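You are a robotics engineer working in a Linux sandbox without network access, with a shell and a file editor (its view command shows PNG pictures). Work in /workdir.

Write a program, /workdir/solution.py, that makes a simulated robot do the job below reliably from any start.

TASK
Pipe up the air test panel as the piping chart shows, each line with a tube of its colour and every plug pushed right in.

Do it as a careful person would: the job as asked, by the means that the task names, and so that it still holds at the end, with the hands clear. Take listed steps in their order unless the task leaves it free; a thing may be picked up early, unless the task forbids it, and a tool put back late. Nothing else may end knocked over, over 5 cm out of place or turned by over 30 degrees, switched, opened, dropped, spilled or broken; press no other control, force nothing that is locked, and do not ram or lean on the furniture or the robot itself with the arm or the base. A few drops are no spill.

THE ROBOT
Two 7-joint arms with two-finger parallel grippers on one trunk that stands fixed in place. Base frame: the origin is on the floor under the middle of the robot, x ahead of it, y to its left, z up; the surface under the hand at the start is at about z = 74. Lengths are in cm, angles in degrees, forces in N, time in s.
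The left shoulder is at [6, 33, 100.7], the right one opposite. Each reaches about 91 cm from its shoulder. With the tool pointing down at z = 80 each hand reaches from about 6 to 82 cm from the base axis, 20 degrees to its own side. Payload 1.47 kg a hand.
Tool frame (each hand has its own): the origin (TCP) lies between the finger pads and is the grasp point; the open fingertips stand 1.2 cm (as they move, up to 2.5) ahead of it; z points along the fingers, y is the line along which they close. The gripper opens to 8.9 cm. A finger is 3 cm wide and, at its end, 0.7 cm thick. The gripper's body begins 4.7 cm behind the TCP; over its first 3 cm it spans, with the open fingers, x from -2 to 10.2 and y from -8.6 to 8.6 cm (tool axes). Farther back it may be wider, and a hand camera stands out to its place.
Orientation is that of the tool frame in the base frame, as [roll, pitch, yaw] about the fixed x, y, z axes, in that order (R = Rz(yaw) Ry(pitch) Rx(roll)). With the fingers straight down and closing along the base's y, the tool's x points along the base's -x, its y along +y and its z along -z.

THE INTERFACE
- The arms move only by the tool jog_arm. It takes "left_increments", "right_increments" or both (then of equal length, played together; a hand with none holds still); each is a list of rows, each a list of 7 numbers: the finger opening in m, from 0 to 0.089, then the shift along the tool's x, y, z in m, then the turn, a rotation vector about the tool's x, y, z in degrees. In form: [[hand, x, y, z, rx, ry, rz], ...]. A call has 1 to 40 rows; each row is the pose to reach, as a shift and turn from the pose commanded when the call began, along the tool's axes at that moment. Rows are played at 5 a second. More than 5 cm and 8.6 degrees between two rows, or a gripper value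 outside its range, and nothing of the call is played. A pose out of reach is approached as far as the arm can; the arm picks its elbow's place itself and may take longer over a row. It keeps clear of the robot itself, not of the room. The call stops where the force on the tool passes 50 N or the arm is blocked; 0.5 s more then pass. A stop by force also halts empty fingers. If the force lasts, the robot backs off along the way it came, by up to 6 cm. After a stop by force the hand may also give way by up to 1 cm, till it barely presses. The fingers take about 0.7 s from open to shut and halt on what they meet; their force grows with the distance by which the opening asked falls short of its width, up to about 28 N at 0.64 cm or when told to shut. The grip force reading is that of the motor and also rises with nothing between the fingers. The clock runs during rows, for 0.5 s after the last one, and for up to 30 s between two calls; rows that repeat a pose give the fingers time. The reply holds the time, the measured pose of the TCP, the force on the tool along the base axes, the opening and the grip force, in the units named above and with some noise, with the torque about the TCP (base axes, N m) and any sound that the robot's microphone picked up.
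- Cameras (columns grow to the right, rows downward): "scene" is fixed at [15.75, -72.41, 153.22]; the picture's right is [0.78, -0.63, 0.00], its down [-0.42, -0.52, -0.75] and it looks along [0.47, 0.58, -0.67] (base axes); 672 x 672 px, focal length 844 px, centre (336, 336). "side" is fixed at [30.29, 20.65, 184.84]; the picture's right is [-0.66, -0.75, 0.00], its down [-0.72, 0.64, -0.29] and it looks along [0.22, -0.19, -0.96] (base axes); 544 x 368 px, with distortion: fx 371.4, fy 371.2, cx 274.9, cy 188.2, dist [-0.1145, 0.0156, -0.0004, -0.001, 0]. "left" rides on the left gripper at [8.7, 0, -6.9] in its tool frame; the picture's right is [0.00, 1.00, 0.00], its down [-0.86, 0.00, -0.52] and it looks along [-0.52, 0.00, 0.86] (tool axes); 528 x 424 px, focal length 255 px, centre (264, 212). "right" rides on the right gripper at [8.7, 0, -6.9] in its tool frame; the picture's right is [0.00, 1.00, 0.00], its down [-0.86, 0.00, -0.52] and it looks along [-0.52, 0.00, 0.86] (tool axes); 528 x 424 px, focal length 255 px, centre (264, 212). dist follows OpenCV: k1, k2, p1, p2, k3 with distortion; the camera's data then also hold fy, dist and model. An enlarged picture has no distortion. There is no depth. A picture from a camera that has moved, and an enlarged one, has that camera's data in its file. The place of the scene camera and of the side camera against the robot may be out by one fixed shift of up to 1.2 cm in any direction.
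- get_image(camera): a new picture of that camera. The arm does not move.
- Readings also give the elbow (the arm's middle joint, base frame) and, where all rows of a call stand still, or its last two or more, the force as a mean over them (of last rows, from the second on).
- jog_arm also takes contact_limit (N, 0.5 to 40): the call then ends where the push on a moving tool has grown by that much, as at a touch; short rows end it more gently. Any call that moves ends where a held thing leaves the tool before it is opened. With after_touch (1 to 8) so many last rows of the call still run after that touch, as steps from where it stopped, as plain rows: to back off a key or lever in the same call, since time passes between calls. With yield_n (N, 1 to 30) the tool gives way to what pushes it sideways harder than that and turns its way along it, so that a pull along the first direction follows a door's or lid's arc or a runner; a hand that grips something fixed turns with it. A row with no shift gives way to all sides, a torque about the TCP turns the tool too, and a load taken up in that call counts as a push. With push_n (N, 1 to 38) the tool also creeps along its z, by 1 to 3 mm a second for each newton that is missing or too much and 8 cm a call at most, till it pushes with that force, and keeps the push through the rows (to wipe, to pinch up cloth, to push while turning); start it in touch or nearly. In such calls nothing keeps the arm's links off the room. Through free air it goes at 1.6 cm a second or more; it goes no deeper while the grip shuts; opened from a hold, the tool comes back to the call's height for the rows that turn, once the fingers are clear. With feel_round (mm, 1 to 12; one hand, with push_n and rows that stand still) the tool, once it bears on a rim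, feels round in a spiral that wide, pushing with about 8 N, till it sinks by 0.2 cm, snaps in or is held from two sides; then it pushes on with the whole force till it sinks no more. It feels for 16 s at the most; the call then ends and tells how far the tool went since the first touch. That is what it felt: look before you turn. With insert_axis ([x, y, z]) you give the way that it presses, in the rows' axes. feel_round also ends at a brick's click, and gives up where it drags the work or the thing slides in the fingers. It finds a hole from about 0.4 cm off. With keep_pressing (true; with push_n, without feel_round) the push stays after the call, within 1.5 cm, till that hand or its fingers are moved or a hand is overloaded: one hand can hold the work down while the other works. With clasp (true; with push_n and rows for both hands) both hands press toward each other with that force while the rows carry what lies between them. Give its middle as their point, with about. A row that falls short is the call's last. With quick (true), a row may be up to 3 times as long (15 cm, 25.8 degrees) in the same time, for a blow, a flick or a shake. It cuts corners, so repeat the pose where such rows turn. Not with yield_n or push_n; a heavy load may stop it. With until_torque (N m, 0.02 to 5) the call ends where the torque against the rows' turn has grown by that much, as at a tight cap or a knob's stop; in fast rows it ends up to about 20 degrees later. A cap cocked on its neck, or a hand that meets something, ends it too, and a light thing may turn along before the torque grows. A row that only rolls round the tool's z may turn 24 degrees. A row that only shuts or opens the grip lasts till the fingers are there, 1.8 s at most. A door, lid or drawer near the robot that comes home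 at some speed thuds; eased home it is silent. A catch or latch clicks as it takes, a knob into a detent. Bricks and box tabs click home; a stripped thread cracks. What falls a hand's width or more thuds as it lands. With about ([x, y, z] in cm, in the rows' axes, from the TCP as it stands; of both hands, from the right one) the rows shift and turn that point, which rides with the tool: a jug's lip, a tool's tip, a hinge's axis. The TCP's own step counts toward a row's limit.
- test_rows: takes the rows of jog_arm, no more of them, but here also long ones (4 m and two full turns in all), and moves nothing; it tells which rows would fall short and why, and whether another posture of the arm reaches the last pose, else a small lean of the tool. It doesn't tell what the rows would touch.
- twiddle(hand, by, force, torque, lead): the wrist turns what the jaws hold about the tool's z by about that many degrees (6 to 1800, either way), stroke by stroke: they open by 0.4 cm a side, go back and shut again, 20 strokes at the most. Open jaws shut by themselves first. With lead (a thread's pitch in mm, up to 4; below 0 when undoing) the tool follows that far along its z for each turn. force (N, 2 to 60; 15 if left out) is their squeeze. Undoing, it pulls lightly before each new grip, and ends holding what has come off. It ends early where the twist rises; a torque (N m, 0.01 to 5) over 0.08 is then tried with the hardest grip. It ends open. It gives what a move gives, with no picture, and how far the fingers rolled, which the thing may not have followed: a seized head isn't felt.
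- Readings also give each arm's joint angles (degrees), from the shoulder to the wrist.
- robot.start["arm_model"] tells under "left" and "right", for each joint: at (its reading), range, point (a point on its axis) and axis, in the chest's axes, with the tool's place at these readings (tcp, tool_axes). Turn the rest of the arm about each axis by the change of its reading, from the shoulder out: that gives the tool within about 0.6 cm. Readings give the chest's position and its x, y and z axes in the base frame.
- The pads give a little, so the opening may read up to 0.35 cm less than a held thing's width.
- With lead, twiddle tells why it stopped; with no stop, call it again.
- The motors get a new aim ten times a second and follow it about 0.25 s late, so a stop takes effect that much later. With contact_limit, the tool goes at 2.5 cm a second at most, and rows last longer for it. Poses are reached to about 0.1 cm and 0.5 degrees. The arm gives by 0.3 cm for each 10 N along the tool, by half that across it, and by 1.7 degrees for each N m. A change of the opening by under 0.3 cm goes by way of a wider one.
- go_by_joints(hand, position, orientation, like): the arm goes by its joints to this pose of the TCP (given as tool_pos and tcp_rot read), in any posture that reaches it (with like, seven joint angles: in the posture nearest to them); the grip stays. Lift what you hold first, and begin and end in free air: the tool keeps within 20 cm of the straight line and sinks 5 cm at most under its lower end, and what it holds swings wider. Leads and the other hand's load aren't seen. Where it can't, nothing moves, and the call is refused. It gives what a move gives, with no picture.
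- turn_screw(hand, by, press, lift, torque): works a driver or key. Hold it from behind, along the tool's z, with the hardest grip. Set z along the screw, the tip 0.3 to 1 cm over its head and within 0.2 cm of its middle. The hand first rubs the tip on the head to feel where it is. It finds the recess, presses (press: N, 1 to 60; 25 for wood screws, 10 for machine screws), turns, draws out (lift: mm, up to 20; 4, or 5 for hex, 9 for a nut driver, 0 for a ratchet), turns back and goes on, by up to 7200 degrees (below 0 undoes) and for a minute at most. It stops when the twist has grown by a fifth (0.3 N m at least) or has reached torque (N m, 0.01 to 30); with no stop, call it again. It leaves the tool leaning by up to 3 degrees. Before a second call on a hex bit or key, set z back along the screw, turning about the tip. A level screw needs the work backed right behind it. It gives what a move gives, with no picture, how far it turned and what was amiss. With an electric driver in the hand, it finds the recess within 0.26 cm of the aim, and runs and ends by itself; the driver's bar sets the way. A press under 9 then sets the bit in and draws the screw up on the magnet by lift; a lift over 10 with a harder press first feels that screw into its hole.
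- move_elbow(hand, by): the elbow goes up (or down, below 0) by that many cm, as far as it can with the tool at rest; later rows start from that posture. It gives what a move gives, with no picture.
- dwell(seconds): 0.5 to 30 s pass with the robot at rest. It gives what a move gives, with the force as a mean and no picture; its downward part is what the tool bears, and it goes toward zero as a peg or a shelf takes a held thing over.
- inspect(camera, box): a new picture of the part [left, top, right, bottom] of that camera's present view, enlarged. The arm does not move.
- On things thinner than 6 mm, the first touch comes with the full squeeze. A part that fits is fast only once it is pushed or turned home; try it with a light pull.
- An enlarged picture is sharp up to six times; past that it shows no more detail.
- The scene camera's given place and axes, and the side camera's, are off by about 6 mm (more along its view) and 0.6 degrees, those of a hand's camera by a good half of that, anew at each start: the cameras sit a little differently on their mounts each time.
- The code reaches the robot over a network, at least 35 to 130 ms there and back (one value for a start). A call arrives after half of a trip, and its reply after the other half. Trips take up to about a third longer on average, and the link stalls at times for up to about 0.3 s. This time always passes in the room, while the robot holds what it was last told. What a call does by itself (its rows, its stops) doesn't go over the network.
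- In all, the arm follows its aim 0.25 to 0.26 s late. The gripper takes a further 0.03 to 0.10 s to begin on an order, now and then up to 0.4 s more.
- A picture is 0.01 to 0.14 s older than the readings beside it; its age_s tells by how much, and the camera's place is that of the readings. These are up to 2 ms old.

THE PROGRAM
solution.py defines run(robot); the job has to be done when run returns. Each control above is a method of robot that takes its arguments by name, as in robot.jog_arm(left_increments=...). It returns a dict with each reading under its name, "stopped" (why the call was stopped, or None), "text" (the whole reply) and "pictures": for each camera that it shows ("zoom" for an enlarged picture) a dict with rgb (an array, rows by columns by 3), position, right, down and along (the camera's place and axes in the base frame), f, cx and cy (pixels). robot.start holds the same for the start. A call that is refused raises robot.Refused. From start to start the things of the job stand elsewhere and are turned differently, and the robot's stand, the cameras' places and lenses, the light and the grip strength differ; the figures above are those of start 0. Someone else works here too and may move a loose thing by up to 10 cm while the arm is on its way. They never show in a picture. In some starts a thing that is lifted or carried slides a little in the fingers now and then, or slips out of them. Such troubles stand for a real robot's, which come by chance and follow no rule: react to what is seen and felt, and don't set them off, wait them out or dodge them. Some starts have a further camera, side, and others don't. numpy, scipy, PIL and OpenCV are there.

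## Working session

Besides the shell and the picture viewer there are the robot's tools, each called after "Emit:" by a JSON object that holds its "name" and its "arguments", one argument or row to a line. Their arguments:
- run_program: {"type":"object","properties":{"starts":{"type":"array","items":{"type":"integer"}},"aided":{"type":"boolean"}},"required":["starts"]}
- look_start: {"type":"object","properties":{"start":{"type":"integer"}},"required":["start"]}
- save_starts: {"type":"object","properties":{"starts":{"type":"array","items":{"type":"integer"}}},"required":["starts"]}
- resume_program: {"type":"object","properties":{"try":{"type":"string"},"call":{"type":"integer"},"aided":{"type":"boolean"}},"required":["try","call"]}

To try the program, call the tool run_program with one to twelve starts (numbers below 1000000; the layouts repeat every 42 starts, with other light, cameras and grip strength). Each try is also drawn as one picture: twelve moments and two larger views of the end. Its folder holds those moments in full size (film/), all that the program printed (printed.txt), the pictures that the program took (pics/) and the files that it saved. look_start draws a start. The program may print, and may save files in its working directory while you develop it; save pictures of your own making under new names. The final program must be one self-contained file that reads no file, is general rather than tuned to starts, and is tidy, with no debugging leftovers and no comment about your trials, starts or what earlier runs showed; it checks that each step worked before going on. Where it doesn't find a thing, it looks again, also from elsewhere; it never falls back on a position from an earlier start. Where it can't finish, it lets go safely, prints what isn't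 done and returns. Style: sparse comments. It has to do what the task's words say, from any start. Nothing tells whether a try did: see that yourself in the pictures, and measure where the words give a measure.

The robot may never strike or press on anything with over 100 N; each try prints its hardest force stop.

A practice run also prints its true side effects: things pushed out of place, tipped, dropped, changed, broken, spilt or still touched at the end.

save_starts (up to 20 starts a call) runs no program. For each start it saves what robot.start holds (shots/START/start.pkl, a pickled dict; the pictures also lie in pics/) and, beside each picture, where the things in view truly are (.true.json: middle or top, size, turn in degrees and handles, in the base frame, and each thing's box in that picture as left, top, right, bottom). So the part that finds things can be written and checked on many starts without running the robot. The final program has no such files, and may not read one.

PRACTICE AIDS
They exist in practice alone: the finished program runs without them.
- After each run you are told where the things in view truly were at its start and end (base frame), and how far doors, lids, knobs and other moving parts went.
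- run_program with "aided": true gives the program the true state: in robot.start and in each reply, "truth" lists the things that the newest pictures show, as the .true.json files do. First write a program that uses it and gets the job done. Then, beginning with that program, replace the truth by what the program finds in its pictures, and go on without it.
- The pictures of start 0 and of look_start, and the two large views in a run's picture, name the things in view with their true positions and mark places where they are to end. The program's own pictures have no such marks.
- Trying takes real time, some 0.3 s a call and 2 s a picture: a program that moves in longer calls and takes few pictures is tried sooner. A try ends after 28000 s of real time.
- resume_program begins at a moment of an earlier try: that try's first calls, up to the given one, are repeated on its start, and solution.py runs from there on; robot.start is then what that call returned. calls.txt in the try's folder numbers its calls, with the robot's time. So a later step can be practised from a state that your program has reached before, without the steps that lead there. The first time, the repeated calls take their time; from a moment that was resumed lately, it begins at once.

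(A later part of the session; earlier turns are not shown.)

```bash
cd /workdir && cat src/a_base.py
```

```text
"""Pipes up the air test panel. Lengths are in cm, angles in degrees, forces in N."""
from collections import Counter
from contextlib import suppress
from functools import lru_cache
from itertools import islice, product

import cv2
import numpy as np
from scipy.ndimage import gaussian_filter
from scipy.optimize import least_squares
from scipy.spatial import cKDTree
from scipy.spatial.transform import Rotation
import pickle, time, traceback  #DBG
np.set_printoptions(precision=2, suppress=True, linewidth=200, legacy='1.25')  #DBG
LOG = []  #DBG
def log(*a):  #DBG
    if LOG: print(*a, file=LOG[0], flush=True)  #DBG

# The piping chart, and the ports by their distance to the right of the regulator's.
CHART = (
    ("black", "REGULATOR OUT", "VALVE IN"),
    ("white", "PRESS UP", "VALVE A"),
    ("blue", "PRESS DOWN", "VALVE B"),
    ("white", "VALVE C", "GATE OPEN"),
    ("blue", "VALVE D", "GATE SHUT"),
    ("red", "VALVE E", "EJECTOR AIR"),
    ("yellow", "CUP", "EJECTOR VAC"),
)
PORTS = {
    "REGULATOR OUT": 0.0, "PRESS DOWN": 9.0, "PRESS UP": 20.0, "VALVE IN": 28.5, "VALVE A": 32.9,
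    "VALVE B": 37.3, "VALVE C": 41.7, "VALVE D": 46.1, "VALVE E": 50.5, "CUP": 57.0,
    "GATE SHUT": 63.0, "GATE OPEN": 70.0, "EJECTOR VAC": 76.0, "EJECTOR AIR": 80.5,
}
COLOURS = ("black", "white", "blue", "red", "yellow")
MATERIALS = COLOURS + ("metal",)
TABLE_Z, TABLE_DEPTH, WALL = 74.0, 33.0, -20.0
PORT_HEIGHT, ARCH_HEIGHT, CARRY_HEIGHT, HANG_HEIGHT = 4.8, 4.2, 8.0, 38.0

# A plug along its axis, from the middle of its coloured sleeve: collar, sleeve, metal stem.
REAR, SLEEVE, TIP = -1.7, 1.3, 2.9
COLLAR_R, SLEEVE_R, STEM_R, TUBE_R = 0.62, 0.7, 0.4, 0.3
RADII = {"sleeve": SLEEVE_R, "stem": STEM_R, "tube": TUBE_R}
TUBE_LENGTH, LEG = 39.5, 20.0  # a tube keeps its U shape; LEG reaches from a plug's middle to the bend

FINGER_REACH, FINGER_HALF_WIDTH, FINGER_THICK, WIDE_OPEN = 2.5, 1.5, 0.7, 8.9
CAMERA_PLACE = np.array([8.7, 0.0, -6.9])
CAMERA_AXES = np.array([[0, 1, 0], [-0.856, 0, -0.517], [-0.517, 0, 0.856]]).T
CLEAR_BOX = np.array([120, 0, 408, 232])  # the part of a hand camera's view that the fingers leave free
TILT, MOST_YAW = 15.0, 125.0
UP = np.array([0.0, 0.0, 1.0])


class Stuck(Exception):
    """The job cannot go on."""


# ---------------------------------------------------------------- geometry

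def vec(*values):
    return np.array(values, float)


def norm(v):
    return np.linalg.norm(v, axis=-1)


def unit(v):
    return v / (norm(v)[..., None] + 1e-12)


def ramp(x, low, high):
    return np.clip((x - low) / (high - low), 0, 1)


def wrap(angle):
    return (angle + 180) % 360 - 180


def mesh(*ranges):
    return np.stack(np.meshgrid(*ranges, indexing="ij"), -1).astype(float)


def disc(radius):
    return cv2.getStructuringElement(cv2.MORPH_ELLIPSE, (2 * int(radius) + 1,) * 2)


def direction(yaw, pitch=0.0):
    yaw, pitch = np.broadcast_arrays(np.radians(yaw), np.radians(pitch))
    return np.stack([np.cos(yaw) * np.cos(pitch), np.sin(yaw) * np.cos(pitch), np.sin(pitch)], -1)


def bearing(v):
    return np.degrees(np.arctan2(v[1], v[0]))


def distance(cloud, points):
    """How far each point is from the nearest one of a cloud, seen from above."""
    return np.minimum(cKDTree(cloud[:, :2]).query(points[..., :2], distance_upper_bound=8)[0], 8)


def euler(order, angles):
    return Rotation.from_euler(order, angles, degrees=True).as_matrix()


def turn_of(matrix):
    return Rotation.from_matrix(matrix).as_rotvec(degrees=True)


def turned(rotvec):
    return Rotation.from_rotvec(rotvec, degrees=True).as_matrix()


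def heading_axes(yaw, pitch=0.0):
    """Columns: ahead, left and up of something that points this way."""
    return euler("yz", [-pitch, yaw])


def attitude(yaw=0.0, tilt=TILT, roll=0.0):
    """Fingers down and leaning ahead by tilt; at roll 0 the camera is on the leading side."""
    return heading_axes(yaw, tilt) @ np.diag([1.0, -1, -1]) @ euler("z", roll)


def climb(score, start, moves):
    """The nearest peak of score, reached by ever finer combinations of these moves."""
    moves = mesh(*[(0, -1, 1)] * len(moves)).reshape(-1, len(moves)) @ moves
    for scale in (1, 0.4, 0.16):
        for _ in range(8):
            best = score(start + scale * moves).argmax()
            start = start + scale * moves[best]
            if best == 0:
                break
    return start


def sample(image, pixels, outside=0.0):
    pixels = np.asarray(pixels, np.float32) - 0.5
    shape = pixels.shape[:-1]
    flat = pixels.reshape(-1, 2)
    grid = np.resize(flat, (-(-len(flat) // 256), 256, 2))
    out = cv2.remap(image, grid[..., 0], grid[..., 1], cv2.INTER_LINEAR,
                    borderMode=cv2.BORDER_CONSTANT, borderValue=(outside,) * 4)
    return out.reshape(-1, *image.shape[2:])[:len(flat)].reshape(shape + image.shape[2:])


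class View:
    """A picture with its camera; mount is the camera's offset from where it is said to be."""

    def __init__(self, picture, mount=np.zeros(6)):
        self.rgb = picture["rgb"]
        self.f = picture["f"]
        self.centre = vec(picture["cx"], picture["cy"])
        self.said = (np.array(picture["position"], float),
                     np.array([picture[k] for k in ("right", "down", "along")], float).T)
        self.remount(mount)

    def remount(self, mount):
        place, axes = self.said
        self.place = place + axes @ mount[:3]
        self.axes = axes @ turned(mount[3:])

    def depth(self, points):
        return (points - self.place) @ self.axes[:, 2]

    def project(self, points):
        local = (np.asarray(points) - self.place) @ self.axes
        return self.centre + self.f * local[..., :2] / np.maximum(local[..., 2:], 0.1)

    def shows(self, points, margin=0):
        pixels = self.project(points)
        return ((pixels > margin) & (pixels < vec(*self.rgb.shape[1::-1]) - margin)).all(-1)

    def on_level(self, pixels, z):
        """Where the rays through these pixels meet a level plane."""
        rays = (pixels - self.centre) / self.f @ self.axes[:, :2].T + self.axes[:, 2]
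        return self.place + rays * (z - self.place[2]) / np.minimum(rays[..., 2:], -0.01)


# ---------------------------------------------------------------- arms

class Hand:
    def __init__(self, robot, side):
        self.robot, self.side = robot, side
        self.sign = 1 if side == "left" else -1
        self.shoulder = vec(6, 33 * self.sign, 100.7)
        self.mount = np.zeros(6)
        self.wall = self.shoulder[1] + 16 if side == "left" else np.inf  # taken to be near till it is located
        self.heard = ""
        self.read(robot.start)
        self.rebase()
        self.opening = min(self.gap, WIDE_OPEN)

    def read(self, reply):
        side = self.side
        self.pos = vec(*reply[side + "_tool_pos"])
        self.rot = euler("xyz", reply[side + "_tcp_rot"])
        self.gap = reply[side + "_finger_gap"]
        self.force = vec(*reply.get(side + "_mean force", reply[side + "_contact_force"]))
        self.elbow = vec(*reply[side + "_elbow"])
        self.stopped = reply["stopped"]
        self.heard += str(reply.get("heard") or "")
        self.reply = reply  #DBG
        extra = {k: str(v)[:160] for k, v in reply.items() if v is not None and not k.startswith(('left_', 'right_', 'chest', 'left joints', 'right joints', 'stopped in', 'text', 'pictures', 'clock', 'truth', 'arm_model', 'stops so', 'hardest'))}  #DBG
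        log('    .', reply['clock'], side[0], self.pos, reply[side + '_tcp_rot'], 'F', self.force, 'gap', self.gap, 'el', self.elbow[1], np.round(reply[side + '_joint angles']).astype(int), ('EXTRA ' + str(extra)) if extra else '')  #DBG

    def rebase(self):
        self.aim_pos, self.aim_rot = self.pos.copy(), self.rot.copy()

    def path_through(self, poses, step):
        path, (pos, rot) = [], (self.aim_pos, self.aim_rot)
        for to_pos, to_rot in poses:
            turn = turn_of(to_rot @ rot.T)
            count = int(max(norm(to_pos - pos) / step, norm(turn) / 7.5)) + 1
            path += [(pos + (to_pos - pos) * k / count, turned(turn * k / count) @ rot)
                     for k in range(1, count + 1)]
            pos, rot = to_pos, to_rot
        return path

    def follow(self, poses, opening=None, step=3.0, hold=0, free=True, **options):
        """Jogs through (position, rotation) poses; False if the arm was stopped on the way."""
        if opening is not None:
            self.opening = opening
        poses = poses + poses[-1:] * hold
        while poses:
            path = self.path_through(poses, step)
            count = self.safe_rows(path[:40])
            part, poses = path[:count], path[count:]
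            rows = [[self.opening / 100, *((p - self.aim_pos) @ self.aim_rot / 100),
                     *turn_of(self.aim_rot.T @ r)] for p, r in part]
            options[self.side + "_increments"] = np.array(rows).tolist()
            self.read(self.robot.jog_arm(**options))
            self.aim_pos, self.aim_rot = part[-1]
            short = (norm(self.pos - self.aim_pos) > 0.5
                     or norm(turn_of(self.rot.T @ self.aim_rot)) > 1.5)
            if self.stopped or (free and short):
                self.rebase()
            if self.stopped:
                return False
        return True

    def safe_rows(self, path):
        """Raises an elbow that leans toward the wall, and tells how far to go before checking it again."""
        ways = vec(*(norm((self.wrist(*pose) - self.wrist(self.pos, self.rot)) * vec(1, 1, 0.5)) for pose in path))
        for _ in range(3):
            before = self.elbow[1]
            if ways.max() > 4.5 and before > max(self.wall - 15, self.shoulder[1] + 5):
                log('   ELBOW', self.wall - self.elbow[1])  #DBG
                self.read(self.robot.move_elbow(hand=self.side, by=5))
            if self.elbow[1] > before - 0.5:
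                break
        beyond = ways > max((self.wall - self.elbow[1] - 8) / 0.7, 4)
        return max(beyond.argmax(), 1) if beyond.any() else len(path)

    def move(self, pos=None, rot=None, **options):
        pose = (self.aim_pos if pos is None else pos, self.aim_rot if rot is None else rot)
        return self.follow([pose], **options)

    def pinch(self, opening):
        """Closes in small steps, so that nothing is wedged under a finger with a jerk."""
        gaps = np.linspace(self.opening, opening, int((self.opening - opening) / 0.35) + 1)[1:]
        rows = [[float(gap) / 100, 0, 0, 0, 0, 0, 0] for gap in (*gaps, opening)]
        self.opening = opening
        self.read(self.robot.jog_arm(**{self.side + "_increments": rows}))
        if self.stopped:
            self.rebase()

    def wrist(self, pos, rot):
        return pos - 24.7 * rot[:, 2] - self.shoulder

    def stretch(self, pos, rot):
        """The share of the arm's reach that this pose takes."""
        return norm(self.wrist(pos, rot)) / 69.5

    def reaches(self, pos, rot):
        """Not too far, and not so near that the elbow would fold out to the wall on the left."""
        wrist = self.wrist(pos, rot)
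        return self.stretch(pos, rot) < 1 and wrist[0] > 11 and norm(wrist[:2]) > 21 + 8 * ramp(-wrist[1], 0, 20)

    def within_reach(self, pos, rot):
        """This pose, drawn level toward the shoulder if the arm is too short for it."""
        while self.stretch(pos, rot) > 0.995:
            pos = pos - 0.5 * unit(self.wrist(pos, rot) * vec(1, 1, 0))
        return pos, rot

    def travel(self, pos, rot):
        """An empty hand's long move through free air, ending with the elbow upright."""
        swing = bearing(self.wrist(pos, rot))
        like = [-self.sign * swing, 10, 0, 125, 0, 35, self.sign * wrap(bearing(rot[:, 0]) - swing)]
        try:
            self.read(self.robot.go_by_joints(
                hand=self.side, position=pos.tolist(), like=[float(a) for a in like],
                orientation=Rotation.from_matrix(rot).as_euler("xyz", degrees=True).tolist()))
            self.rebase()
        except self.robot.Refused:
            log('travel refused', pos, traceback.format_exc()[-300:])  #DBG
            self.move(pos, rot)
        if self.stopped and norm(self.pos - pos) > 3:
            raise Stuck(f"the {self.side} arm was held up on its way")

    def camera_pose(self, place, rot):
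        """The tool pose that puts the camera at this place."""
        return place - rot @ CAMERA_PLACE, rot

    def picture(self, box=None):
        if box is None:
            reply = self.robot.get_image(camera=self.side)
        else:
            reply = self.robot.inspect(camera=self.side, box=[int(round(b)) for b in box])
        self.heard += str(reply.get("heard") or "")
        if reply.get('heard'): log('EXTRA in picture', reply['heard'])  #DBG
        view = View(next(iter(reply["pictures"].values())), self.mount)
        Hand.count = getattr(Hand, 'count', 0) + 1; view.n = Hand.count; view.truth = reply.get('truth')  #DBG
        if LOG: pickle.dump(dict(n=view.n, side=self.side, mount=self.mount, gap=self.gap, pos=self.pos, rot=self.rot, truth=view.truth, tag=traceback.extract_stack()[-4:-1].__repr__()), LOG[1]); LOG[1].flush()  #DBG
        return view

    def look_at(self, point, zoom):
        local = ((point - self.pos) @ self.rot - CAMERA_PLACE) @ CAMERA_AXES - self.mount[:3]
        half = vec(264, 212)
        middle = np.clip(half + 255 * local[:2] / local[2], half / zoom, 2 * half - half / zoom)
        return self.picture([*(middle - half / zoom), *(middle + half / zoom)])
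```

```bash
cd /workdir && ./py w/res.py 024 1341:13,450 1429:6,350
```

```text
024_start1341 515
024_start1429 228
```

Emit:
{"name": "resume_program", "arguments": {
  "try": "024_start1341",
  "call": 515
}}

```text
start 1341: the program ran to its end; ended at 1214 s after 214 calls; force stops 0; side effects: none; picture: runs/028_start1341/film.png
truly, at the start (base frame, cm): black air tube middle [52.1, 2.9, 74.4]; black plug middle [64.1, 1.5, 74.7], turned -108.0 degrees; black plug middle [62.6, -3.0, 74.7], turned -108.0 degrees; white air tube middle [49.9, 19.5, 74.5]; white plug middle [60.6, 25.0, 74.7], turned -74.0 degrees; white plug middle [61.7, 21.0, 74.7], turned -72.0 degrees; blue air tube middle [52.2, -15.1, 74.5]; blue plug middle [63.4, -19.0, 74.7], turned -120.0 degrees; blue plug middle [61.6, -22.4, 74.7], turned -117.0 degrees; white air tube middle [55.1, -35.5, 74.4]; white plug middle [64.6, -28.3, 74.7], turned -67.0 degrees; white plug middle [66.8, -32.6, 74.7], turned -64.0 degrees; blue air tube middle [50.6, 13.5, 74.6]; blue plug middle [61.8, 9.8, 74.7], turned -119.0 degrees; blue plug middle [60.8, 7.3, 74.7], turned -111.0 degrees; red air tube middle [43.6, -37.1, 74.6]
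truly, at the end (base frame, cm): black air tube middle [61.5, 15.4, 77.2]; black plug middle [70.4, 29.4, 78.8], turned -89.0 degrees; black plug middle [70.4, 1.0, 78.8], turned -92.0 degrees; white air tube middle [59.1, 3.1, 77.1]; white plug middle [70.4, 9.5, 78.8], turned -90.0 degrees; white plug middle [70.4, -3.4, 78.8], turned -90.0 degrees; blue air tube middle [59.4, -25.1, 76.8]; blue plug middle [70.3, -16.7, 78.8], turned -89.0 degrees; blue plug middle [70.4, -33.5, 78.8], turned -91.0 degrees; white air tube middle [61.4, -26.2, 77.0]; white plug middle [70.4, -12.3, 78.8], turned -88.0 degrees; white plug middle [70.4, -40.5, 78.8], turned -92.0 degrees; blue air tube middle [61.4, 6.4, 77.4]; blue plug middle [70.4, 20.4, 78.8], turned -89.0 degrees; blue plug middle [70.4, -7.8, 78.8], turned -91.0 degrees; red air tube middle [61.8, -36.1, 78.0]
All seven lines are piped.
```

```bash
cd /workdir && cat w/su.py && ./py w/su.py 'runs/028*' && grep -v '^    \.' runs/028_start1341/log.txt | grep -v nudge | cut -c1-260 | head -90
```

```text
# compact summary: su.py RUNGLOB [-v]
from d import *
SH=lambda p:p.split()[-1]
def ops(r):
    out=[];sv=None
    for line in open(r+'/log.txt'):
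        if line.startswith('SURVEY'): sv=line; out.append(dict(sv=line,L=[]))
        elif out: out[-1]['L'].append(line)
    return out
def get(o,k): return [l for l in o['L'] if l.lstrip().startswith(k)]
if __name__=='__main__':
  for r in sorted(glob.glob(sys.argv[1]),key=lambda r:int(r.split('start')[1].split('_')[0])):
    s=[]
    for i,o in enumerate(ops(r)):
        h=get(o,'HANDLE'); txt=''.join(o['L'])
        if not h: t=f'{i}:-'
        else:
            t=f'{i}:'+SH(re.search(r'> (.*) (left|right) tries',h[0])[1])
            g=get(o,'grip')
            if g and 'None' not in g[0]:
                if 'shift' in g[0]: t+='~'+g[0].split()[1][1:3]
                if 'entry[0. 0.]' not in g[0]: t+='^'
            if get(o,'SETBACK'): t+='!'+'_'.join(get(o,'SETBACK')[0].split()[-2:])
            if get(o,'LAY'): t+=get(o,'LAY')[0].split()[1]
            n=len(get(o,'nudge'))
            if n>13: t+=f'(n{n})'
            if 'snap False' in txt: t+='(nosnap)'
        for w in ('pop','thud','refused','RESEAT','EMPTY','HOOKED','lower end','passed its','leant','blocked','ELBOW','EASE','TUG','HOIST'):
            if w in txt: t+='['+w+']'
        s.append(t)
    clock=re.findall(r'\n    \. (\S+)',open(r+'/log.txt').read())[-1]
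    pr=open(r+'/printed.txt').read()
    print(r.split('start')[1],clock,'OK' if 'All seven' in pr else 'FAIL '+pr[:40].replace('\n',' '),' '.join(s))
1341 1214.0 OK 0:CUP~tu^!on_something[lower end][EASE] 1:CUP~tu^[HOIST] 2:CUP~tu[EASE] 3:CUP0 4:VAC~tu 5:VAC^ 6:-
SURVEY [1, 2] ['REGULATOR OUT', 'VALVE IN', 'PRESS UP', 'VALVE A', 'PRESS DOWN', 'VALVE B', 'VALVE C', 'GATE OPEN', 'VALVE D', 'GATE SHUT', 'VALVE E', 'EJECTOR AIR']
   arch ('REGULATOR OUT', 'VALVE IN') 1.9
   arch ('PRESS UP', 'VALVE A') 1.0
   arch ('PRESS DOWN', 'VALVE B') 2.2
   arch ('VALVE C', 'GATE OPEN') 4.3
   arch ('VALVE D', 'GATE SHUT') 1.4
   arch ('VALVE E', 'EJECTOR AIR') 1.4
   links <yellow [ 65.32 -14.2   74.64] y76.0 p0.0 L0.88> [2.9, 23.8]
   links <yellow [ 67.19 -14.63  74.64] y45.9 p0.0 L0.79> [4.1, 22.6]
   links <yellow [ 61.1  -29.38  74.64] y-120.0 p0.0 L0.63> [20.6, 22.9]
CLOSE [5, 4, 3] [ 64.6  -17.11  74.64]
   lower end EJECTOR VAC [<yellow [ 65.32 -14.21  74.64] y78.0 p-0.0 L0.82>, <yellow [ 67.2  -14.76  74.76] y49.9 p-5.3 L0.90>]
   option 1.8 <yellow [ 67.19 -14.63  74.64] y45.9 p0.0 L0.79> CUP (10.1, array([10.13, 15.14, 16.76])) None
   option 26.0 <yellow [ 65.32 -14.2   74.64] y76.0 p0.0 L0.88> EJECTOR VAC (34.3, array([40.56, 43.72, 34.33])) None
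HANDLE 874.4 <yellow [ 67.19 -14.63  74.64] y45.9 p0.0 L0.79> CUP right tries 0
CLOSE [8, 7, 6] [ 67.19 -14.63  74.64]
   fitted <yellow [ 67.13 -14.78  74.85] y49.8 p-9.2 L0.89> []
   direct None
CLOSE [11, 10, 9] [ 61.63 -29.14  74.44]
   other <tube shift right [ 62.73 -25.49  74.81] y74 t0.0 open2.1 a-11.9 rooms[1.95 1.95] entry[ 1.3  -0.91] c18.1>
   grip <tube shift right [ 62.73 -25.49  74.81] y74 t0.0 open2.1 a-11.9 rooms[1.95 1.95] entry[ 1.3  -0.91] c18.1>
   down [ 0.22 -0.06  0.61] [ 3.  -0.3  1.9]
SETBACK <run_path>.Setback: a finger landed on something
   EASE [ 2.73 -0.68  0.  ]
SURVEY [13, 14] ['REGULATOR OUT', 'VALVE IN', 'PRESS UP', 'VALVE A', 'PRESS DOWN', 'VALVE B', 'VALVE C', 'GATE OPEN', 'VALVE D', 'GATE SHUT', 'VALVE E', 'EJECTOR AIR']
   arch ('REGULATOR OUT', 'VALVE IN') 1162.2
   arch ('PRESS UP', 'VALVE A') 0.9
   arch ('PRESS DOWN', 'VALVE B') 1.9
   arch ('VALVE C', 'GATE OPEN') 5.4
   arch ('VALVE D', 'GATE SHUT') 2.6
   arch ('VALVE E', 'EJECTOR AIR') 2.8
   links <yellow [ 65.29 -13.87  74.64] y67.0 p0.0 L0.83> [4.3, 47.4]
   links <yellow [ 67.22 -14.74  74.64] y50.4 p0.0 L0.81> [3.6, 26.3]
   links <yellow [ 60.32 -28.66  74.64] y-123.4 p0.0 L0.53> [33.7, 28.6]
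   option 1.8 <yellow [ 67.22 -14.74  74.64] y50.4 p0.0 L0.81> CUP (10.2, array([10.23, 14.79, 15.07])) None
   option 25.0 <yellow [ 65.29 -13.87  74.64] y67.0 p0.0 L0.83> EJECTOR VAC (33.4, array([40.26, 43.18, 33.44])) None
HANDLE 910.0 <yellow [ 67.22 -14.74  74.64] y50.4 p0.0 L0.81> CUP right tries 1
CLOSE [17, 16, 15] [ 67.22 -14.74  74.64]
   fitted <yellow [ 67.32 -14.72  74.76] y45.7 p-5.3 L0.90> []
   direct None
CLOSE [20, 19, 18] [ 62.59 -22.67  74.49]
   other <tube shift right [ 62.46 -22.69  74.84] y68 t0.0 open1.9 a-9.1 rooms[1.41 1.95] entry[-0.93  0.38] c17.0>
   grip <tube shift right [ 62.46 -22.69  74.84] y68 t0.0 open1.9 a-9.1 rooms[1.41 1.95] entry[-0.93  0.38] c17.0>
   down [-0.02  0.    0.  ] [-1.35  0.67  0.95]
   pinched 0.5
   gap 0.5
   shift to [ 52.72 -17.43  76.04] (array([57.59, -9.48, 74.64]), 44.94511581007246, 1.2657239468019434, 10.277972016634068) HOIST
SURVEY [22, 23] ['REGULATOR OUT', 'VALVE IN', 'PRESS UP', 'VALVE A', 'PRESS DOWN', 'VALVE B', 'VALVE C', 'GATE OPEN', 'VALVE D', 'GATE SHUT', 'VALVE E', 'EJECTOR AIR']
   arch ('REGULATOR OUT', 'VALVE IN') 2.1
   arch ('PRESS UP', 'VALVE A') 0.9
   arch ('PRESS DOWN', 'VALVE B') 2.2
   arch ('VALVE C', 'GATE OPEN') 2.3
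   arch ('VALVE D', 'GATE SHUT') 1.4
   arch ('VALVE E', 'EJECTOR AIR') 1.4
   links <yellow [54.64 -8.01 74.64] y55.4 p0.0 L0.90> [1.1, 12.5]
   links <yellow [56.1  -8.88 74.64] y71.0 p0.0 L0.75> [1.2, 7.1]
   links <yellow [ 55.34 -11.91  74.64] y-89.0 p0.0 L0.37> [95.3, 97.2]
   option 5.8 <yellow [54.64 -8.01 74.64] y55.4 p0.0 L0.90> CUP (3.4, array([3.38, 8.03, 8.77])) <sleeve DIRECT right [54.47 -8.25 74.64] y55 t15.0 open2.4 a-0.3 rooms[1.95 0.38] entry[0. 0.] c8.9>
   option 13.1 <yellow [56.1  -8.88 74.64] y71.0 p0.0 L0.75> EJECTOR VAC (14.7, array([21.63, 24.03, 14.69])) <sleeve DIRECT right [56.   -9.17 74.64] y71 t15.0 open2.3 a-0.3 rooms[0.34 1.95] entry[0. 0.] c9.5>
HANDLE 990.0 <yellow [54.64 -8.01 74.64] y55.4 p0.0 L0.90> CUP right tries 2
CLOSE [26, 25, 24] [54.64 -8.01 74.64]
   fitted <yellow [54.78 -8.03 74.64] y55.1 p0.0 L0.90> []
   direct <sleeve DIRECT right [54.61 -8.28 74.64] y55 t15.0 open2.4 a-0.3 rooms[1.95 0.3 ] entry[0. 0.] c9.8>
   other <tube shift right [ 52.55 -11.23  74.44] y53 t0.0 open2.1 a-3.5 rooms[1.95 1.95] entry[0. 0.] c2.6>
   grip <tube shift right [ 52.55 -11.23  74.44] y53 t0.0 open2.1 a-3.5 rooms[1.95 1.95] entry[0. 0.] c2.6>
   down [-0.04 -0.08  0.01] [-1.04  0.12  2.05]
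   pinched 0.59
   gap 0.59
   shift to [49.64 -9.86 76.44] (array([51.59, -6.48, 74.64]), 59.94511581007246, 0.7921115070656092, 1.2756864245511497) 
   EASE [ 0.95 -0.38  0.  ]
SURVEY [28, 29] ['REGULATOR OUT', 'VALVE IN', 'PRESS UP', 'VALVE A', 'PRESS DOWN', 'VALVE B', 'VALVE C', 'GATE OPEN', 'VALVE D', 'GATE SHUT', 'VALVE E', 'EJECTOR AIR']
   arch ('REGULATOR OUT', 'VALVE IN') 2.0
   arch ('PRESS UP', 'VALVE A') 1.0
   arch ('PRESS DOWN', 'VALVE B') 2.2
   arch ('VALVE C', 'GATE OPEN') 2.8
   arch ('VALVE D', 'GATE SHUT') 1.4
   arch ('VALVE E', 'EJECTOR AIR') 1.4
   links <yellow [51.67 -6.24 74.64] y63.4 p0.0 L1.00> [1.1]
   links <yellow [56.27 -8.8  74.64] y67.4 p0.0 L0.92> [1.0]
   option 8.4 <yellow [51.67 -6.24 74.64] y63.4 p0.0 L1.00> CUP (3.3, array([3.3 , 8.03, 8.61])) <sleeve DIRECT right [51.54 -6.51 74.64] y63 t15.0 open2.9 a-0.3 rooms[1.95 1.95] entry[0. 0.] c1.3>
   option 11.8 <yellow [56.27 -8.8  74.64] y67.4 p0.0 L0.92> EJECTOR VAC (14.6, array([21.2 , 24.03, 14.65])) <sleeve DIRECT right [56.15 -9.07 74.64] y67 t15.0 open2.9 a-0.3 rooms[1.95 1.95] entry[0. 0.] c1.4>
HANDLE 1026.7 <yellow [51.67 -6.24 74.64] y63.4 p0.0 L1.00> CUP right tries 3
CLOSE [32, 31, 30] [51.67 -6.24 74.64]
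   fitted <yellow [51.76 -6.28 74.64] y64.0 p0.0 L1.00> []
   direct <sleeve DIRECT right [51.62 -6.55 74.64] y64 t15.0 open2.9 a-0.3 rooms[1.95 1.95] entry[0. 0.] c1.3>
   grip <sleeve DIRECT right [51.62 -6.55 74.64] y64 t15.0 open2.9 a-0.3 rooms[1.95 1.95] entry[0. 0.] c1.3>
   down [-0.01 -0.   -0.01] [0.16 0.02 0.17]
   pinched 1.39
   gap 1.39
   LAY 0 (72.0, 14.5) 5.2
```

View /workdir/runs/028_start1341/film.png

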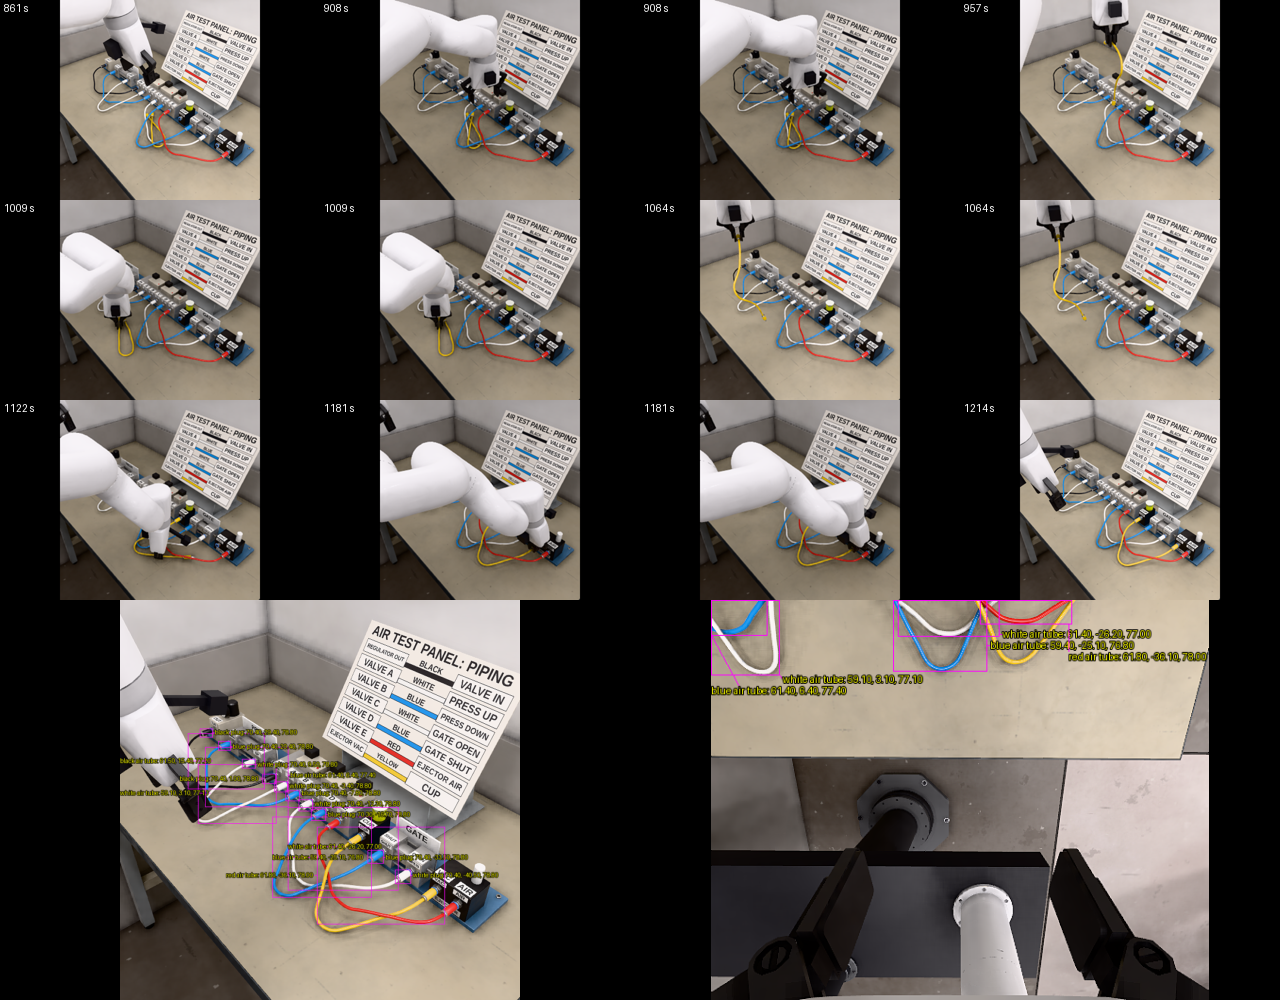

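Emit:
{"name": "resume_program", "arguments": {
  "try": "024_start1429",
  "call": 228
}}

```text
start 1429: the program ran to its end; ended at 776 s after 222 calls; force stops 0; side effects: none; picture: runs/029_start1429/film.png
truly, at the start (base frame, cm): black air tube middle [55.2, -2.0, 74.4]; black plug middle [63.3, 7.0, 74.7], turned -55.0 degrees; black plug middle [66.2, 2.9, 74.7], turned -54.0 degrees; white air tube middle [53.7, 27.0, 74.4]; white plug middle [65.7, 26.6, 74.7], turned -104.0 degrees; white plug middle [64.5, 21.9, 74.7], turned -104.0 degrees; blue air tube middle [56.2, -18.1, 74.4]; blue plug middle [67.4, -13.2, 74.7], turned -77.0 degrees; blue plug middle [68.0, -18.0, 74.7], turned -77.0 degrees; white air tube middle [45.9, -20.8, 74.6]; white plug middle [56.8, -25.0, 74.7], turned -123.0 degrees; white plug middle [55.9, -26.9, 74.7], turned -110.0 degrees; blue air tube middle [49.9, 10.7, 74.4]; blue plug middle [60.3, 16.7, 74.7], turned -71.0 degrees; blue plug middle [61.9, 12.2, 74.7], turned -71.0 degrees; red air tube middle [53.7, -40.0, 74.4]
truly, at the end (base frame, cm): black air tube middle [48.1, 11.4, 74.4]; black plug middle [52.3, 22.3, 74.7], turned -28.0 degrees; black plug middle [53.7, 21.8, 74.7], turned -22.0 degrees; white air tube middle [53.7, 27.1, 74.4]; white plug middle [65.7, 26.6, 74.7], turned -104.0 degrees; white plug middle [64.5, 21.9, 74.7], turned -105.0 degrees; blue air tube middle [59.5, -20.1, 76.7]; blue plug middle [70.4, -11.6, 78.8], turned -90.0 degrees; blue plug middle [70.4, -28.5, 78.8], turned -90.0 degrees; white air tube middle [58.2, -7.0, 75.7]; white plug middle [69.4, -6.2, 74.7], turned -97.0 degrees; white plug middle [70.1, -7.3, 78.8], turned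 -89.0 degrees; blue air tube middle [61.4, 11.4, 77.4]; blue plug middle [70.4, 25.4, 78.8], turned -89.0 degrees; blue plug middle [70.4, -2.8, 78.8], turned -91.0 degrees; red air tube middle [61.8, -31.1, 77.9]
Stopped: cap
Not done: black tube into REGULATOR OUT, black tube into VALVE IN, white tube into PRESS UP, white tube into VALVE A, white tube into GATE OPEN, yellow tube into CUP, yellow tube into EJECTOR VAC
```

```bash
cd /workdir && ./py w/su.py 'runs/029*' && ./py w/su.py 'runs/024*1429' && cat src/b_panel.py
```

```text
1429 776.0 FAIL Stopped: cap Not done: black tube into R 0:OPEN~tu 1:OPEN~tu[TUG] 2:OPEN~tu 3:OPEN~tu[TUG] 4:OPEN~tu[TUG] 5:AIR0 6:E 7:-
1429 2012.7 OK 0:DOWN0 1:B 2:D2 3:SHUT 4:C2 5:OPEN~tu 6:OPEN!the_way 7:OPEN~tu 8:OPEN~tu[TUG] 9:OPEN~tu[TUG] 10:AIR0 11:E 12:OPEN~tu[TUG] 13:CUP~tu 14:CUP~tu 15:OPEN~tu 16:CUP~sl 17:OPEN^!the_way[TUG] 18:CUP~sl 19:OPEN!the_way 20:VAC~tu 21:IN~tu[lower end] 22:IN0 23:OUT 24:VAC~tu 25:VAC2 26:CUP^!on_something[EASE] 27:CUP~tu 28:CUP 29:OPEN^!the_way[TUG] 30:OPEN^!the_way[TUG] 31:OPEN~tu 32:OPEN^ 33:UP~tu[EASE] 34:UP0 35:A(n14) 36:-
# ---------------------------------------------------------------- the panel

class Panel:
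    """The row of ports: the first one's mouth, and the way in."""

    def __init__(self, origin, yaw=0.0):
        self.origin, self.yaw = np.array(origin, float), yaw
        self.axes = heading_axes(yaw)
        self.inward = self.axes[:, 0]
        self.table = self.origin[2] - PORT_HEIGHT

    def port(self, name):
        return self.origin - PORTS[name] * self.axes[:, 1]

    def local(self, points):
        x, y, z = np.moveaxis((points - self.origin) @ self.axes, -1, 0)
        return -y, -x, z + PORT_HEIGHT

    def before(self, along, back, height):
        """A point by its distance along the row, in front of it, and over the table."""
        return self.origin + np.stack(np.broadcast_arrays(-back, -along, height - PORT_HEIGHT), -1) @ self.axes.T

    def on_table(self, points):
        along, back, _ = self.local(points)
        return (along > -19) & (along < 100) & (back > -0.4) & (back < TABLE_DEPTH)


def upright_circle(count):
    angles = np.arange(count) * 2 * np.pi / count
    return np.stack([0 * angles, np.cos(angles), np.sin(angles)], -1)


def blueness(view):
    rgb = view.rgb.astype(np.float32)
    return np.maximum(rgb[..., 2] - 0.5 * (rgb[..., 0] + rgb[..., 1]), 0)


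def ring_likeness(view, blue, points):
    circle = upright_circle(10)
    ring, hole, around = (sample(blue, view.project(points[..., None, :] + r * circle))
                          for r in (0.6, 0.15, 1.25))
    return np.sort(ring, -1)[..., :7].mean(-1) - 0.4 * hole.mean(-1) - 0.8 * around.mean(-1)


def find_row(views):
    """The panel whose ports best explain the blue rings in these views, or None."""
    cell = 0.25
    xs, ys = np.arange(45, 90, cell), np.arange(-75, 70, cell)
    grid = np.stack(np.meshgrid(xs, ys, [TABLE_Z + PORT_HEIGHT], indexing="ij"), -1)[:, :, 0]
    rings = np.max([ring_likeness(view, blueness(view), grid) for view in views], 0)
    rings = cv2.dilate(np.clip(rings, 0, 40).astype(np.float32), np.ones((5, 3), np.uint8))
    rings = cv2.GaussianBlur(rings, (0, 0), 1)
    best, found = 0, None
    for yaw in np.arange(-12, 12.1, 0.5):
        shifts = np.outer(list(PORTS.values()), heading_axes(yaw)[:2, 1]) / cell
        each = np.array([cv2.warpAffine(rings, np.float32([[1, 0, dy], [0, 1, dx]]), rings.shape[::-1])
                         for dx, dy in shifts])
        total = np.sqrt(each).sum(0)
        i, j = np.unravel_index(total.argmax(), total.shape)
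        if total[i, j] > best and (each[:, i, j] > 4).sum() >= 10:
            best, found = total[i, j], Panel(grid[i, j], yaw)
            keep = each[:, i, j]  #DBG
    if found: log('row', found.origin, found.yaw, keep.round())  #DBG
    return found


def measure_ring(view, guess, search=1.2):
    """The pixel of the middle of the port's hole near guess, or None."""
    if not view.shows(guess, 20):
        return None
    steps = np.arange(-search, search + 0.01, 0.08)
    tried = guess + np.stack(np.meshgrid([0], steps, steps), -1).reshape(-1, 3)
    likeness = ring_likeness(view, blueness(view), tried)
    if likeness.max() < 10:
        return None
    middle = tried[likeness.argmax()]
    light = view.rgb.astype(np.float32) @ np.float32([0.2, 0.5, 0.3])
    circle, radii = upright_circle(32), np.arange(0.2, 0.665, 0.01)
    terms = np.c_[np.ones(32), circle[:, 1:], circle[:, 1] ** 2 - 0.5, circle[:, 1] * circle[:, 2]]
    for _ in range(3):
        spokes = sample(light, view.project(middle + circle[:, None] * radii[:, None]))
        level = (np.median(spokes[:, :8]) + np.median(spokes[:, -14:].max(1))) / 2
        cross = (spokes > level).argmax(1)
        good = np.flatnonzero(cross)
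        if len(good) < 26:
            return None
        after, before = spokes[good, cross[good]], spokes[good, cross[good] - 1]
        edge = radii[cross[good]] - 0.01 * (after - level) / (after - before)
        fit = np.linalg.lstsq(terms[good], edge, rcond=None)[0]
        middle = middle + vec(0, fit[1], fit[2])
    if np.std(terms[good] @ fit - edge) > 0.022 or not 0.39 < fit[0] < 0.5:
        return None
    return view.project(middle)


def adjust(panel, hands, sightings):
    """Fits the panel's place and both cameras' mounts to (hand, view, ports, pixels) sightings."""
    start = np.r_[np.zeros(12), panel.origin[:2], TABLE_Z + PORT_HEIGHT, panel.yaw]
    spread = np.r_[[0.3] * 12, 3, 3, 0.05, 3]

    def misses(x):
        trial, out = Panel(x[12:15], x[15]), []
        for hand, view, names, pixels in sightings:
            view.remount(x[:12].reshape(2, 6)[hands.index(hand)])
            ports = np.array([trial.port(name) for name in names])
            out.append((view.project(ports) - pixels) * view.depth(ports)[:, None] / view.f)
        return np.concatenate(out).ravel()

    x = least_squares(lambda x: np.r_[misses(x) / 0.025, (x - start) / spread], start, loss="soft_l1").x
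    for hand, mount in zip(hands, x[:12].reshape(2, 6)):
        hand.mount = mount
    log('adjust', x[12:].round(3).tolist(), x[:12], 'rms', np.std(misses(x)).round(4), 'max', np.abs(misses(x)).max().round(3), [len(s[2]) for s in sightings])  #DBG
    return Panel(x[12:15], x[15]), np.median(np.abs(misses(x)))


def locate_panel(hands):
    """Finds the ports, and calibrates the hand cameras on them while the hands turn round."""
    panel = None
    for x, y, z, tilt in ((44, 19, 100, 15), (42, 25, 95, 25), (48, 16, 104, 5)):
        for hand in hands:
            hand.move(vec(x, hand.sign * y - 4, z), attitude(0, tilt, 180), opening=WIDE_OPEN)
        panel = find_row([hand.picture([left, 60, left + 280, 285]) for hand in hands for left in (0, 248)])
        if panel:
            break
    else:
        raise Stuck("the panel was not found")

    sightings = []

    def sight(hand, along, zoom):
        view = hand.look_at(panel.before(along, 0, PORT_HEIGHT), zoom)
        seen = {name: measure_ring(view, panel.port(name)) for name in PORTS}
        seen = {name: pixel for name, pixel in seen.items() if pixel is not None}
        if seen:
            sightings.append((hand, view, list(seen), np.array(list(seen.values()))))

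    def sight_from(stations, roll):
        for hand in hands:
            for outward, back, height, tilt, zoom in stations:
                along = 24 - outward if hand.sign > 0 else 58 + outward
                pose = hand.camera_pose(panel.before(along, back, height), attitude(panel.yaw, tilt, roll))
                if norm(turn_of(hand.rot.T @ pose[1])) > 90:
                    hand.travel(vec(min(pose[0][0], 50), pose[0][1] + 6 * hand.sign, panel.table + 24),
                                attitude())
                hand.move(*pose, hold=2)
                sight(hand, along, zoom)

    sight_from(((0, 19, 15, 25, 1.5), (0, 15, 25, 0, 1.7)), 180)
    for stations in (((0, 11, 22, 45, 1.5), (12, 11, 19, 50, 1.4)),
                     ((6, 13, 22, 50, 1.5), (16, 12, 23, 45, 1.6))):
        sight_from(stations, 0)
        if sightings:
            panel, miss = adjust(panel, hands, sightings)
            if miss < 0.03 and all(sum(s[0] is hand and len(s[2]) > 1 for s in sightings) >= 4 for hand in hands):
                return panel
    if len(sightings) < 5:
        raise Stuck("the ports could not be measured")
    return panel
```

```bash
cd /workdir && cat w/tv.py && cat w/op.py && cat w/cl.py && grep -v '^    \.' runs/029_start1429/log.txt | grep -v -e nudge -e links -e arch -e option| cut -c1-220 | head -70
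```

```text
# top views of surveys: tv.py RUNNO start:i,j,k ...  (env W=width around the handled plug)
from su import *
ims=[];lab=[]; W=float(os.environ.get('W',48))
for a in sys.argv[2:]:
    st,ks=a.split(':'); r=f'runs/{sys.argv[1]}_start{st}'; O=ops(r); p=panel(r); c=40
    for k in (range(len(O)) if ks=='' else eval('['+ks+']')):
        o=O[k]; V=views(r,nums(o['sv'])); sg=S.Sight.__new__(S.Sight); sg.views=V; sg.panel=p
        h=get(o,'HANDLE'); f=lambda s:np.array(s.replace(',',' ').split(),float)
        if h: q=pplug(h[0]); c=round(p.local(q.middle)[0]/22-.8)*22+18
        lo=np.clip(c-W/2,-8,100-W); im,px=topview(sg,.18,along=(lo,lo+W),back=(-2,36))
        if h: cv2.circle(im,px(q.middle),9,(255,0,255),1)
        g=get(o,'grip'); m=g and re.search(r'\[([^\]]*)\] y',g[0])
        if m: cv2.circle(im,px(f(m[1])),4,(0,255,0),2)
        t=get(o,'shift to')
        if t:
            m=re.search(r'array\(\[([^\]]*)\]\), ([^,]*),',t[0]); s=f(m[1]); d=S.direction(float(m[2])); cv2.arrowedLine(im,px(s-1.7*d),px(s+2.9*d),(0,255,0),1,tipLength=.3)
        ims.append(im); lab.append(f'{st}:{k}')
mont(ims,int(288//W),'/tmp/a.png',1,lab)
from su import *
for a in sys.argv[2:]:
    st,ks=a.split(':'); O=ops(f'runs/{sys.argv[1]}_start{st}')
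    for k in eval('['+ks+']'):
        print('==',st,k); on=False
        for l in O[k]['L']:
            if l.startswith('   grip'): on=True
            if l.lstrip().startswith(('links','arch','option')) and not os.environ.get('O'): continue
            if l.startswith('    .'):
                if not (on or os.environ.get('ALL')) or os.environ.get('Q'): continue
                m=re.match(r'\s+\. (\S+) (\w) \[([^\]]*)\] \[([^\]]*)\] F \[([^\]]*)\] gap (\S+) el \S+ (\[[^\]]*\])(.*)',l); f=lambda s,n=1:' '.join('%g'%round(float(x),n) for x in s.replace(',','').split())
                l=f' . {m[1]} {m[2]} {f(m[3])} | {f(m[4],0)} | F {f(m[5],0)} g{m[6]} {m[7] if os.environ.get("J") else ""} {m[8][8:90]}'
            print(re.sub(r' +',' ',l.rstrip())[:200])
# close views with height clouds: cl.py RUNNO start:i,j ... (env H=0: no height picture; A=1: add after picture)
from su import *
from S import *
ims=[];lab=[]; H=int(os.environ.get('H',1)); A=int(os.environ.get('A',0))
for a in sys.argv[2:]:
    st,ks=a.split(':'); r=f'runs/{sys.argv[1]}_start{st}'; O=ops(r); p=panel(r)
    for k in eval('['+ks+']'):
        o=O[k]; ns=nums(get(o,'CLOSE')[int(os.environ.get('C',-1))]); V=views(r,ns); v=V[0]; im=v.rgb[:,:,::-1].copy()
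        for key,col in (('HANDLE',(0,0,255)),('fitted',(255,0,255))):
            q=pplug(get(o,key)[0]); cv2.arrowedLine(im,v.project(q.point(-1.3)).astype(int),v.project(q.point(2.9)).astype(int),col,1,tipLength=.15)
        g=get(o,'grip'); m=g and re.search(r'\[([^\]]*)\] y(\S+) t\S+ open(\S+).*entry\[([^\]]*)\]',g[0])
        if m:
            G=np.array(m[1].split(),float); Ax=heading_axes(float(m[2])); w=float(m[3])/2; E=np.r_[np.array(m[4].split(),float),0]
            for s in (1,-1): cv2.polylines(im,[v.project(G+np.array([[-1.5,s*w,0],[1.5,s*w,0],[1.5,s*(w+.7),0],[-1.5,s*(w+.7),0]])@Ax.T).astype(np.int32)],True,(0,255,0),1)
            if norm(E): cv2.polylines(im,[v.project(G+E+3*UP+np.array([[-1.5,1.4,0],[1.5,1.4,0],[1.5,-1.4,0],[-1.5,-1.4,0]])@Ax.T).astype(np.int32)],True,(0,128,255),1)
        ims.append(im); lab.append(f'{st}:{k} z{q.middle[2]-74:.1f} p{q.pitch:.0f} L{q.likeness}')
        if H:
            c=np.concatenate(list(Sight(V,p).clouds().values())); h=np.zeros_like(im)
            col=cv2.applyColorMap(np.clip((c[:,2]-74)/6*255,0,255).astype(np.uint8)[:,None],cv2.COLORMAP_JET)[:,0]
            for px,cc in zip(v.project(c).astype(int),col): cv2.circle(h,px,2,cc.tolist(),-1)
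            ims.append(h); lab.append('')
        if A: ims.append(views(r,[ns[0]+1])[0].rgb[:,:,::-1].copy()); lab.append('')
mont(ims,6,'/tmp/a.png',float(os.environ.get('Z',.55)),lab)
SURVEY [1, 2] ['PRESS DOWN', 'VALVE B', 'VALVE C', 'VALVE D', 'GATE SHUT']
HANDLE 413.4 <white [64.83  4.53 74.71] y39.4 p0.0 L0.93> GATE OPEN right tries 0
CLOSE [5, 4, 3] [64.83  4.53 74.71]
   fitted <white [64.87  4.64 74.71] y38.5 p-0.0 L0.92> []
   direct <sleeve DIRECT right [64.63  4.46 74.71] y38 t15.0 open2.9 a-0.3 rooms[1.95 1.95] entry[0. 0.] c7.7>
CLOSE [8, 7, 6] [57.32 -1.19 74.51]
   other <tube shift right [57.35 -1.21 74.46] y34 t0.0 open2.1 a-9.1 rooms[1.95 1.95] entry[0. 0.] c8.7>
   grip <tube shift right [57.35 -1.21 74.46] y34 t0.0 open2.1 a-9.1 rooms[1.95 1.95] entry[0. 0.] c8.7>
   down [-0.04 -0.1   0.16] [-0.26  0.24 -0.08]
   pinched 0.53
   gap 0.53
   shift to [ 55.41 -12.66  76.56] (array([ 62.07, -19.48,  74.71]), -45.083400499394806, 0.6936990425714773, 6.732752199740716) 
SURVEY [10, 11] ['PRESS DOWN', 'VALVE B', 'VALVE C', 'VALVE D', 'GATE SHUT']
HANDLE 458.9 <white [67.89 -5.14 74.71] y0.6 p0.0 L0.44> GATE OPEN right tries 1
CLOSE [14, 13, 12] [67.89 -5.14 74.71]
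   fitted <white [69.03 -5.26 74.71] y-11.2 p0.0 L0.62> []
   direct None
CLOSE [17, 16, 15] [54.81 -8.03 74.51]
   other <tube shift right [54.85 -8.67 76.01] y7 t0.0 open2.1 a-13.3 rooms[1.95 1.95] entry[0. 0.] c9.2>
   grip <tube shift right [54.85 -8.67 76.01] y7 t0.0 open2.1 a-13.3 rooms[1.95 1.95] entry[0. 0.] c9.2>
   down [-0.08  0.02 -0.04] [ 0.01  0.09 -0.11]
   pinched 0.58
   gap 0.58
   shift to [ 50.56 -16.63  75.91] (array([ 65.08, -17.98,  74.71]), -30.083400499394806, 0.5673838148614934, 7.020575274544966) 
   TUG [2.  0.7 0.3]
   TUG [2.8 0.3 0.2]
   TUG [ 3.2  0.5 -0.9]
SURVEY [19, 20] ['PRESS DOWN', 'VALVE B', 'VALVE C', 'VALVE D', 'GATE SHUT']
HANDLE 506.0 <white [69.13 -5.64 74.71] y-5.6 p0.0 L0.74> GATE OPEN right tries 2
CLOSE [23, 22, 21] [69.13 -5.64 74.71]
   fitted <white [69.05 -5.66 74.83] y-5.7 p5.3 L0.61> []
   direct None
CLOSE [26, 25, 24] [60.04 -7.4  74.51]
   other <tube shift right [59.06 -8.65 77.  ] y13 t0.0 open2.1 a-10.5 rooms[1.95 1.95] entry[0. 0.] c10.4>
   grip <tube shift right [59.06 -8.65 77.  ] y13 t0.0 open2.1 a-10.5 rooms[1.95 1.95] entry[0. 0.] c10.4>
   down [-0.02  0.09 -0.33] [-0.09  0.12 -0.26]
   pinched 0.52
   gap 0.52
   shift to [ 49.45 -16.94  75.91] (array([ 59.07, -20.98,  74.71]), -45.083400499394806, 2.0845730824773985, 8.410246787555323) 
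SURVEY [28, 29] ['PRESS DOWN', 'VALVE B', 'VALVE C', 'VALVE D', 'GATE SHUT']
HANDLE 551.2 <white [69.17 -5.6  74.71] y-8.0 p0.0 L0.76> GATE OPEN right tries 3
CLOSE [32, 31, 30] [69.17 -5.6  74.71]
   fitted <white [69.05 -5.65 74.71] y-10.1 p-0.0 L0.60> []
   direct None
CLOSE [35, 34, 33] [57.5  -7.8  74.51]
   other <tube shift right [56.42 -8.92 76.29] y13 t0.0 open2.1 a-13.3 rooms[1.95 1.95] entry[0. 0.] c13.1>
   grip <tube shift right [56.42 -8.92 76.29] y13 t0.0 open2.1 a-13.3 rooms[1.95 1.95] entry[0. 0.] c13.1>
   down [-0.15  0.08  0.07] [-0.44  0.08 -0.29]
   pinched 0.55
   gap 0.55
   shift to [ 49.85 -17.92  75.91] (array([ 62.07, -22.48,  74.71]), -45.083400499394806, 2.2203825708602727, 10.92406012658338) 
   TUG [2.1 1.5 0.7]
   TUG [ 3.   1.8 -0.7]
SURVEY [37, 38] ['PRESS DOWN', 'VALVE B', 'VALVE C', 'VALVE D', 'GATE SHUT']
HANDLE 598.6 <white [68.96 -5.86 74.71] y-6.1 p0.0 L0.77> GATE OPEN right tries 4
CLOSE [41, 40, 39] [68.96 -5.86 74.71]
   fitted <white [68.89 -5.93 74.71] y-6.3 p-0.0 L0.55> []
   direct None
CLOSE [44, 43, 42] [53.62 -9.61 74.51]
   other <tube shift right [ 53.64 -10.17  75.81] y9 t0.0 open2.1 a-16.1 rooms[1.95 1.95] entry[0. 0.] c12.9>
   grip <tube shift right [ 53.64 -10.17  75.81] y9 t0.0 open2.1 a-16.1 rooms[1.95 1.95] entry[0. 0.] c12.9>
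   down [ 0.04  0.05 -0.03] [0.04 0.05 0.01]
   pinched 0.5
   gap 0.5
   shift to [ 50.53 -14.73  75.91] (array([ 65.07, -20.98,  74.71]), -45.083400499394806, 1.4837737772553097, 10.526347762173637) 
   TUG [2.1 0.9 0.3]
   TUG [ 2.2  0.9 -0.7]
   TUG [2.7 1.9 0.5]
SURVEY [46, 47] ['PRESS DOWN', 'VALVE B', 'VALVE C', 'VALVE D', 'GATE SHUT']
HANDLE 643.0 <red [ 65.27 -39.86  74.71] y12.0 p0.0 L1.00> EJECTOR AIR right tries 0
```

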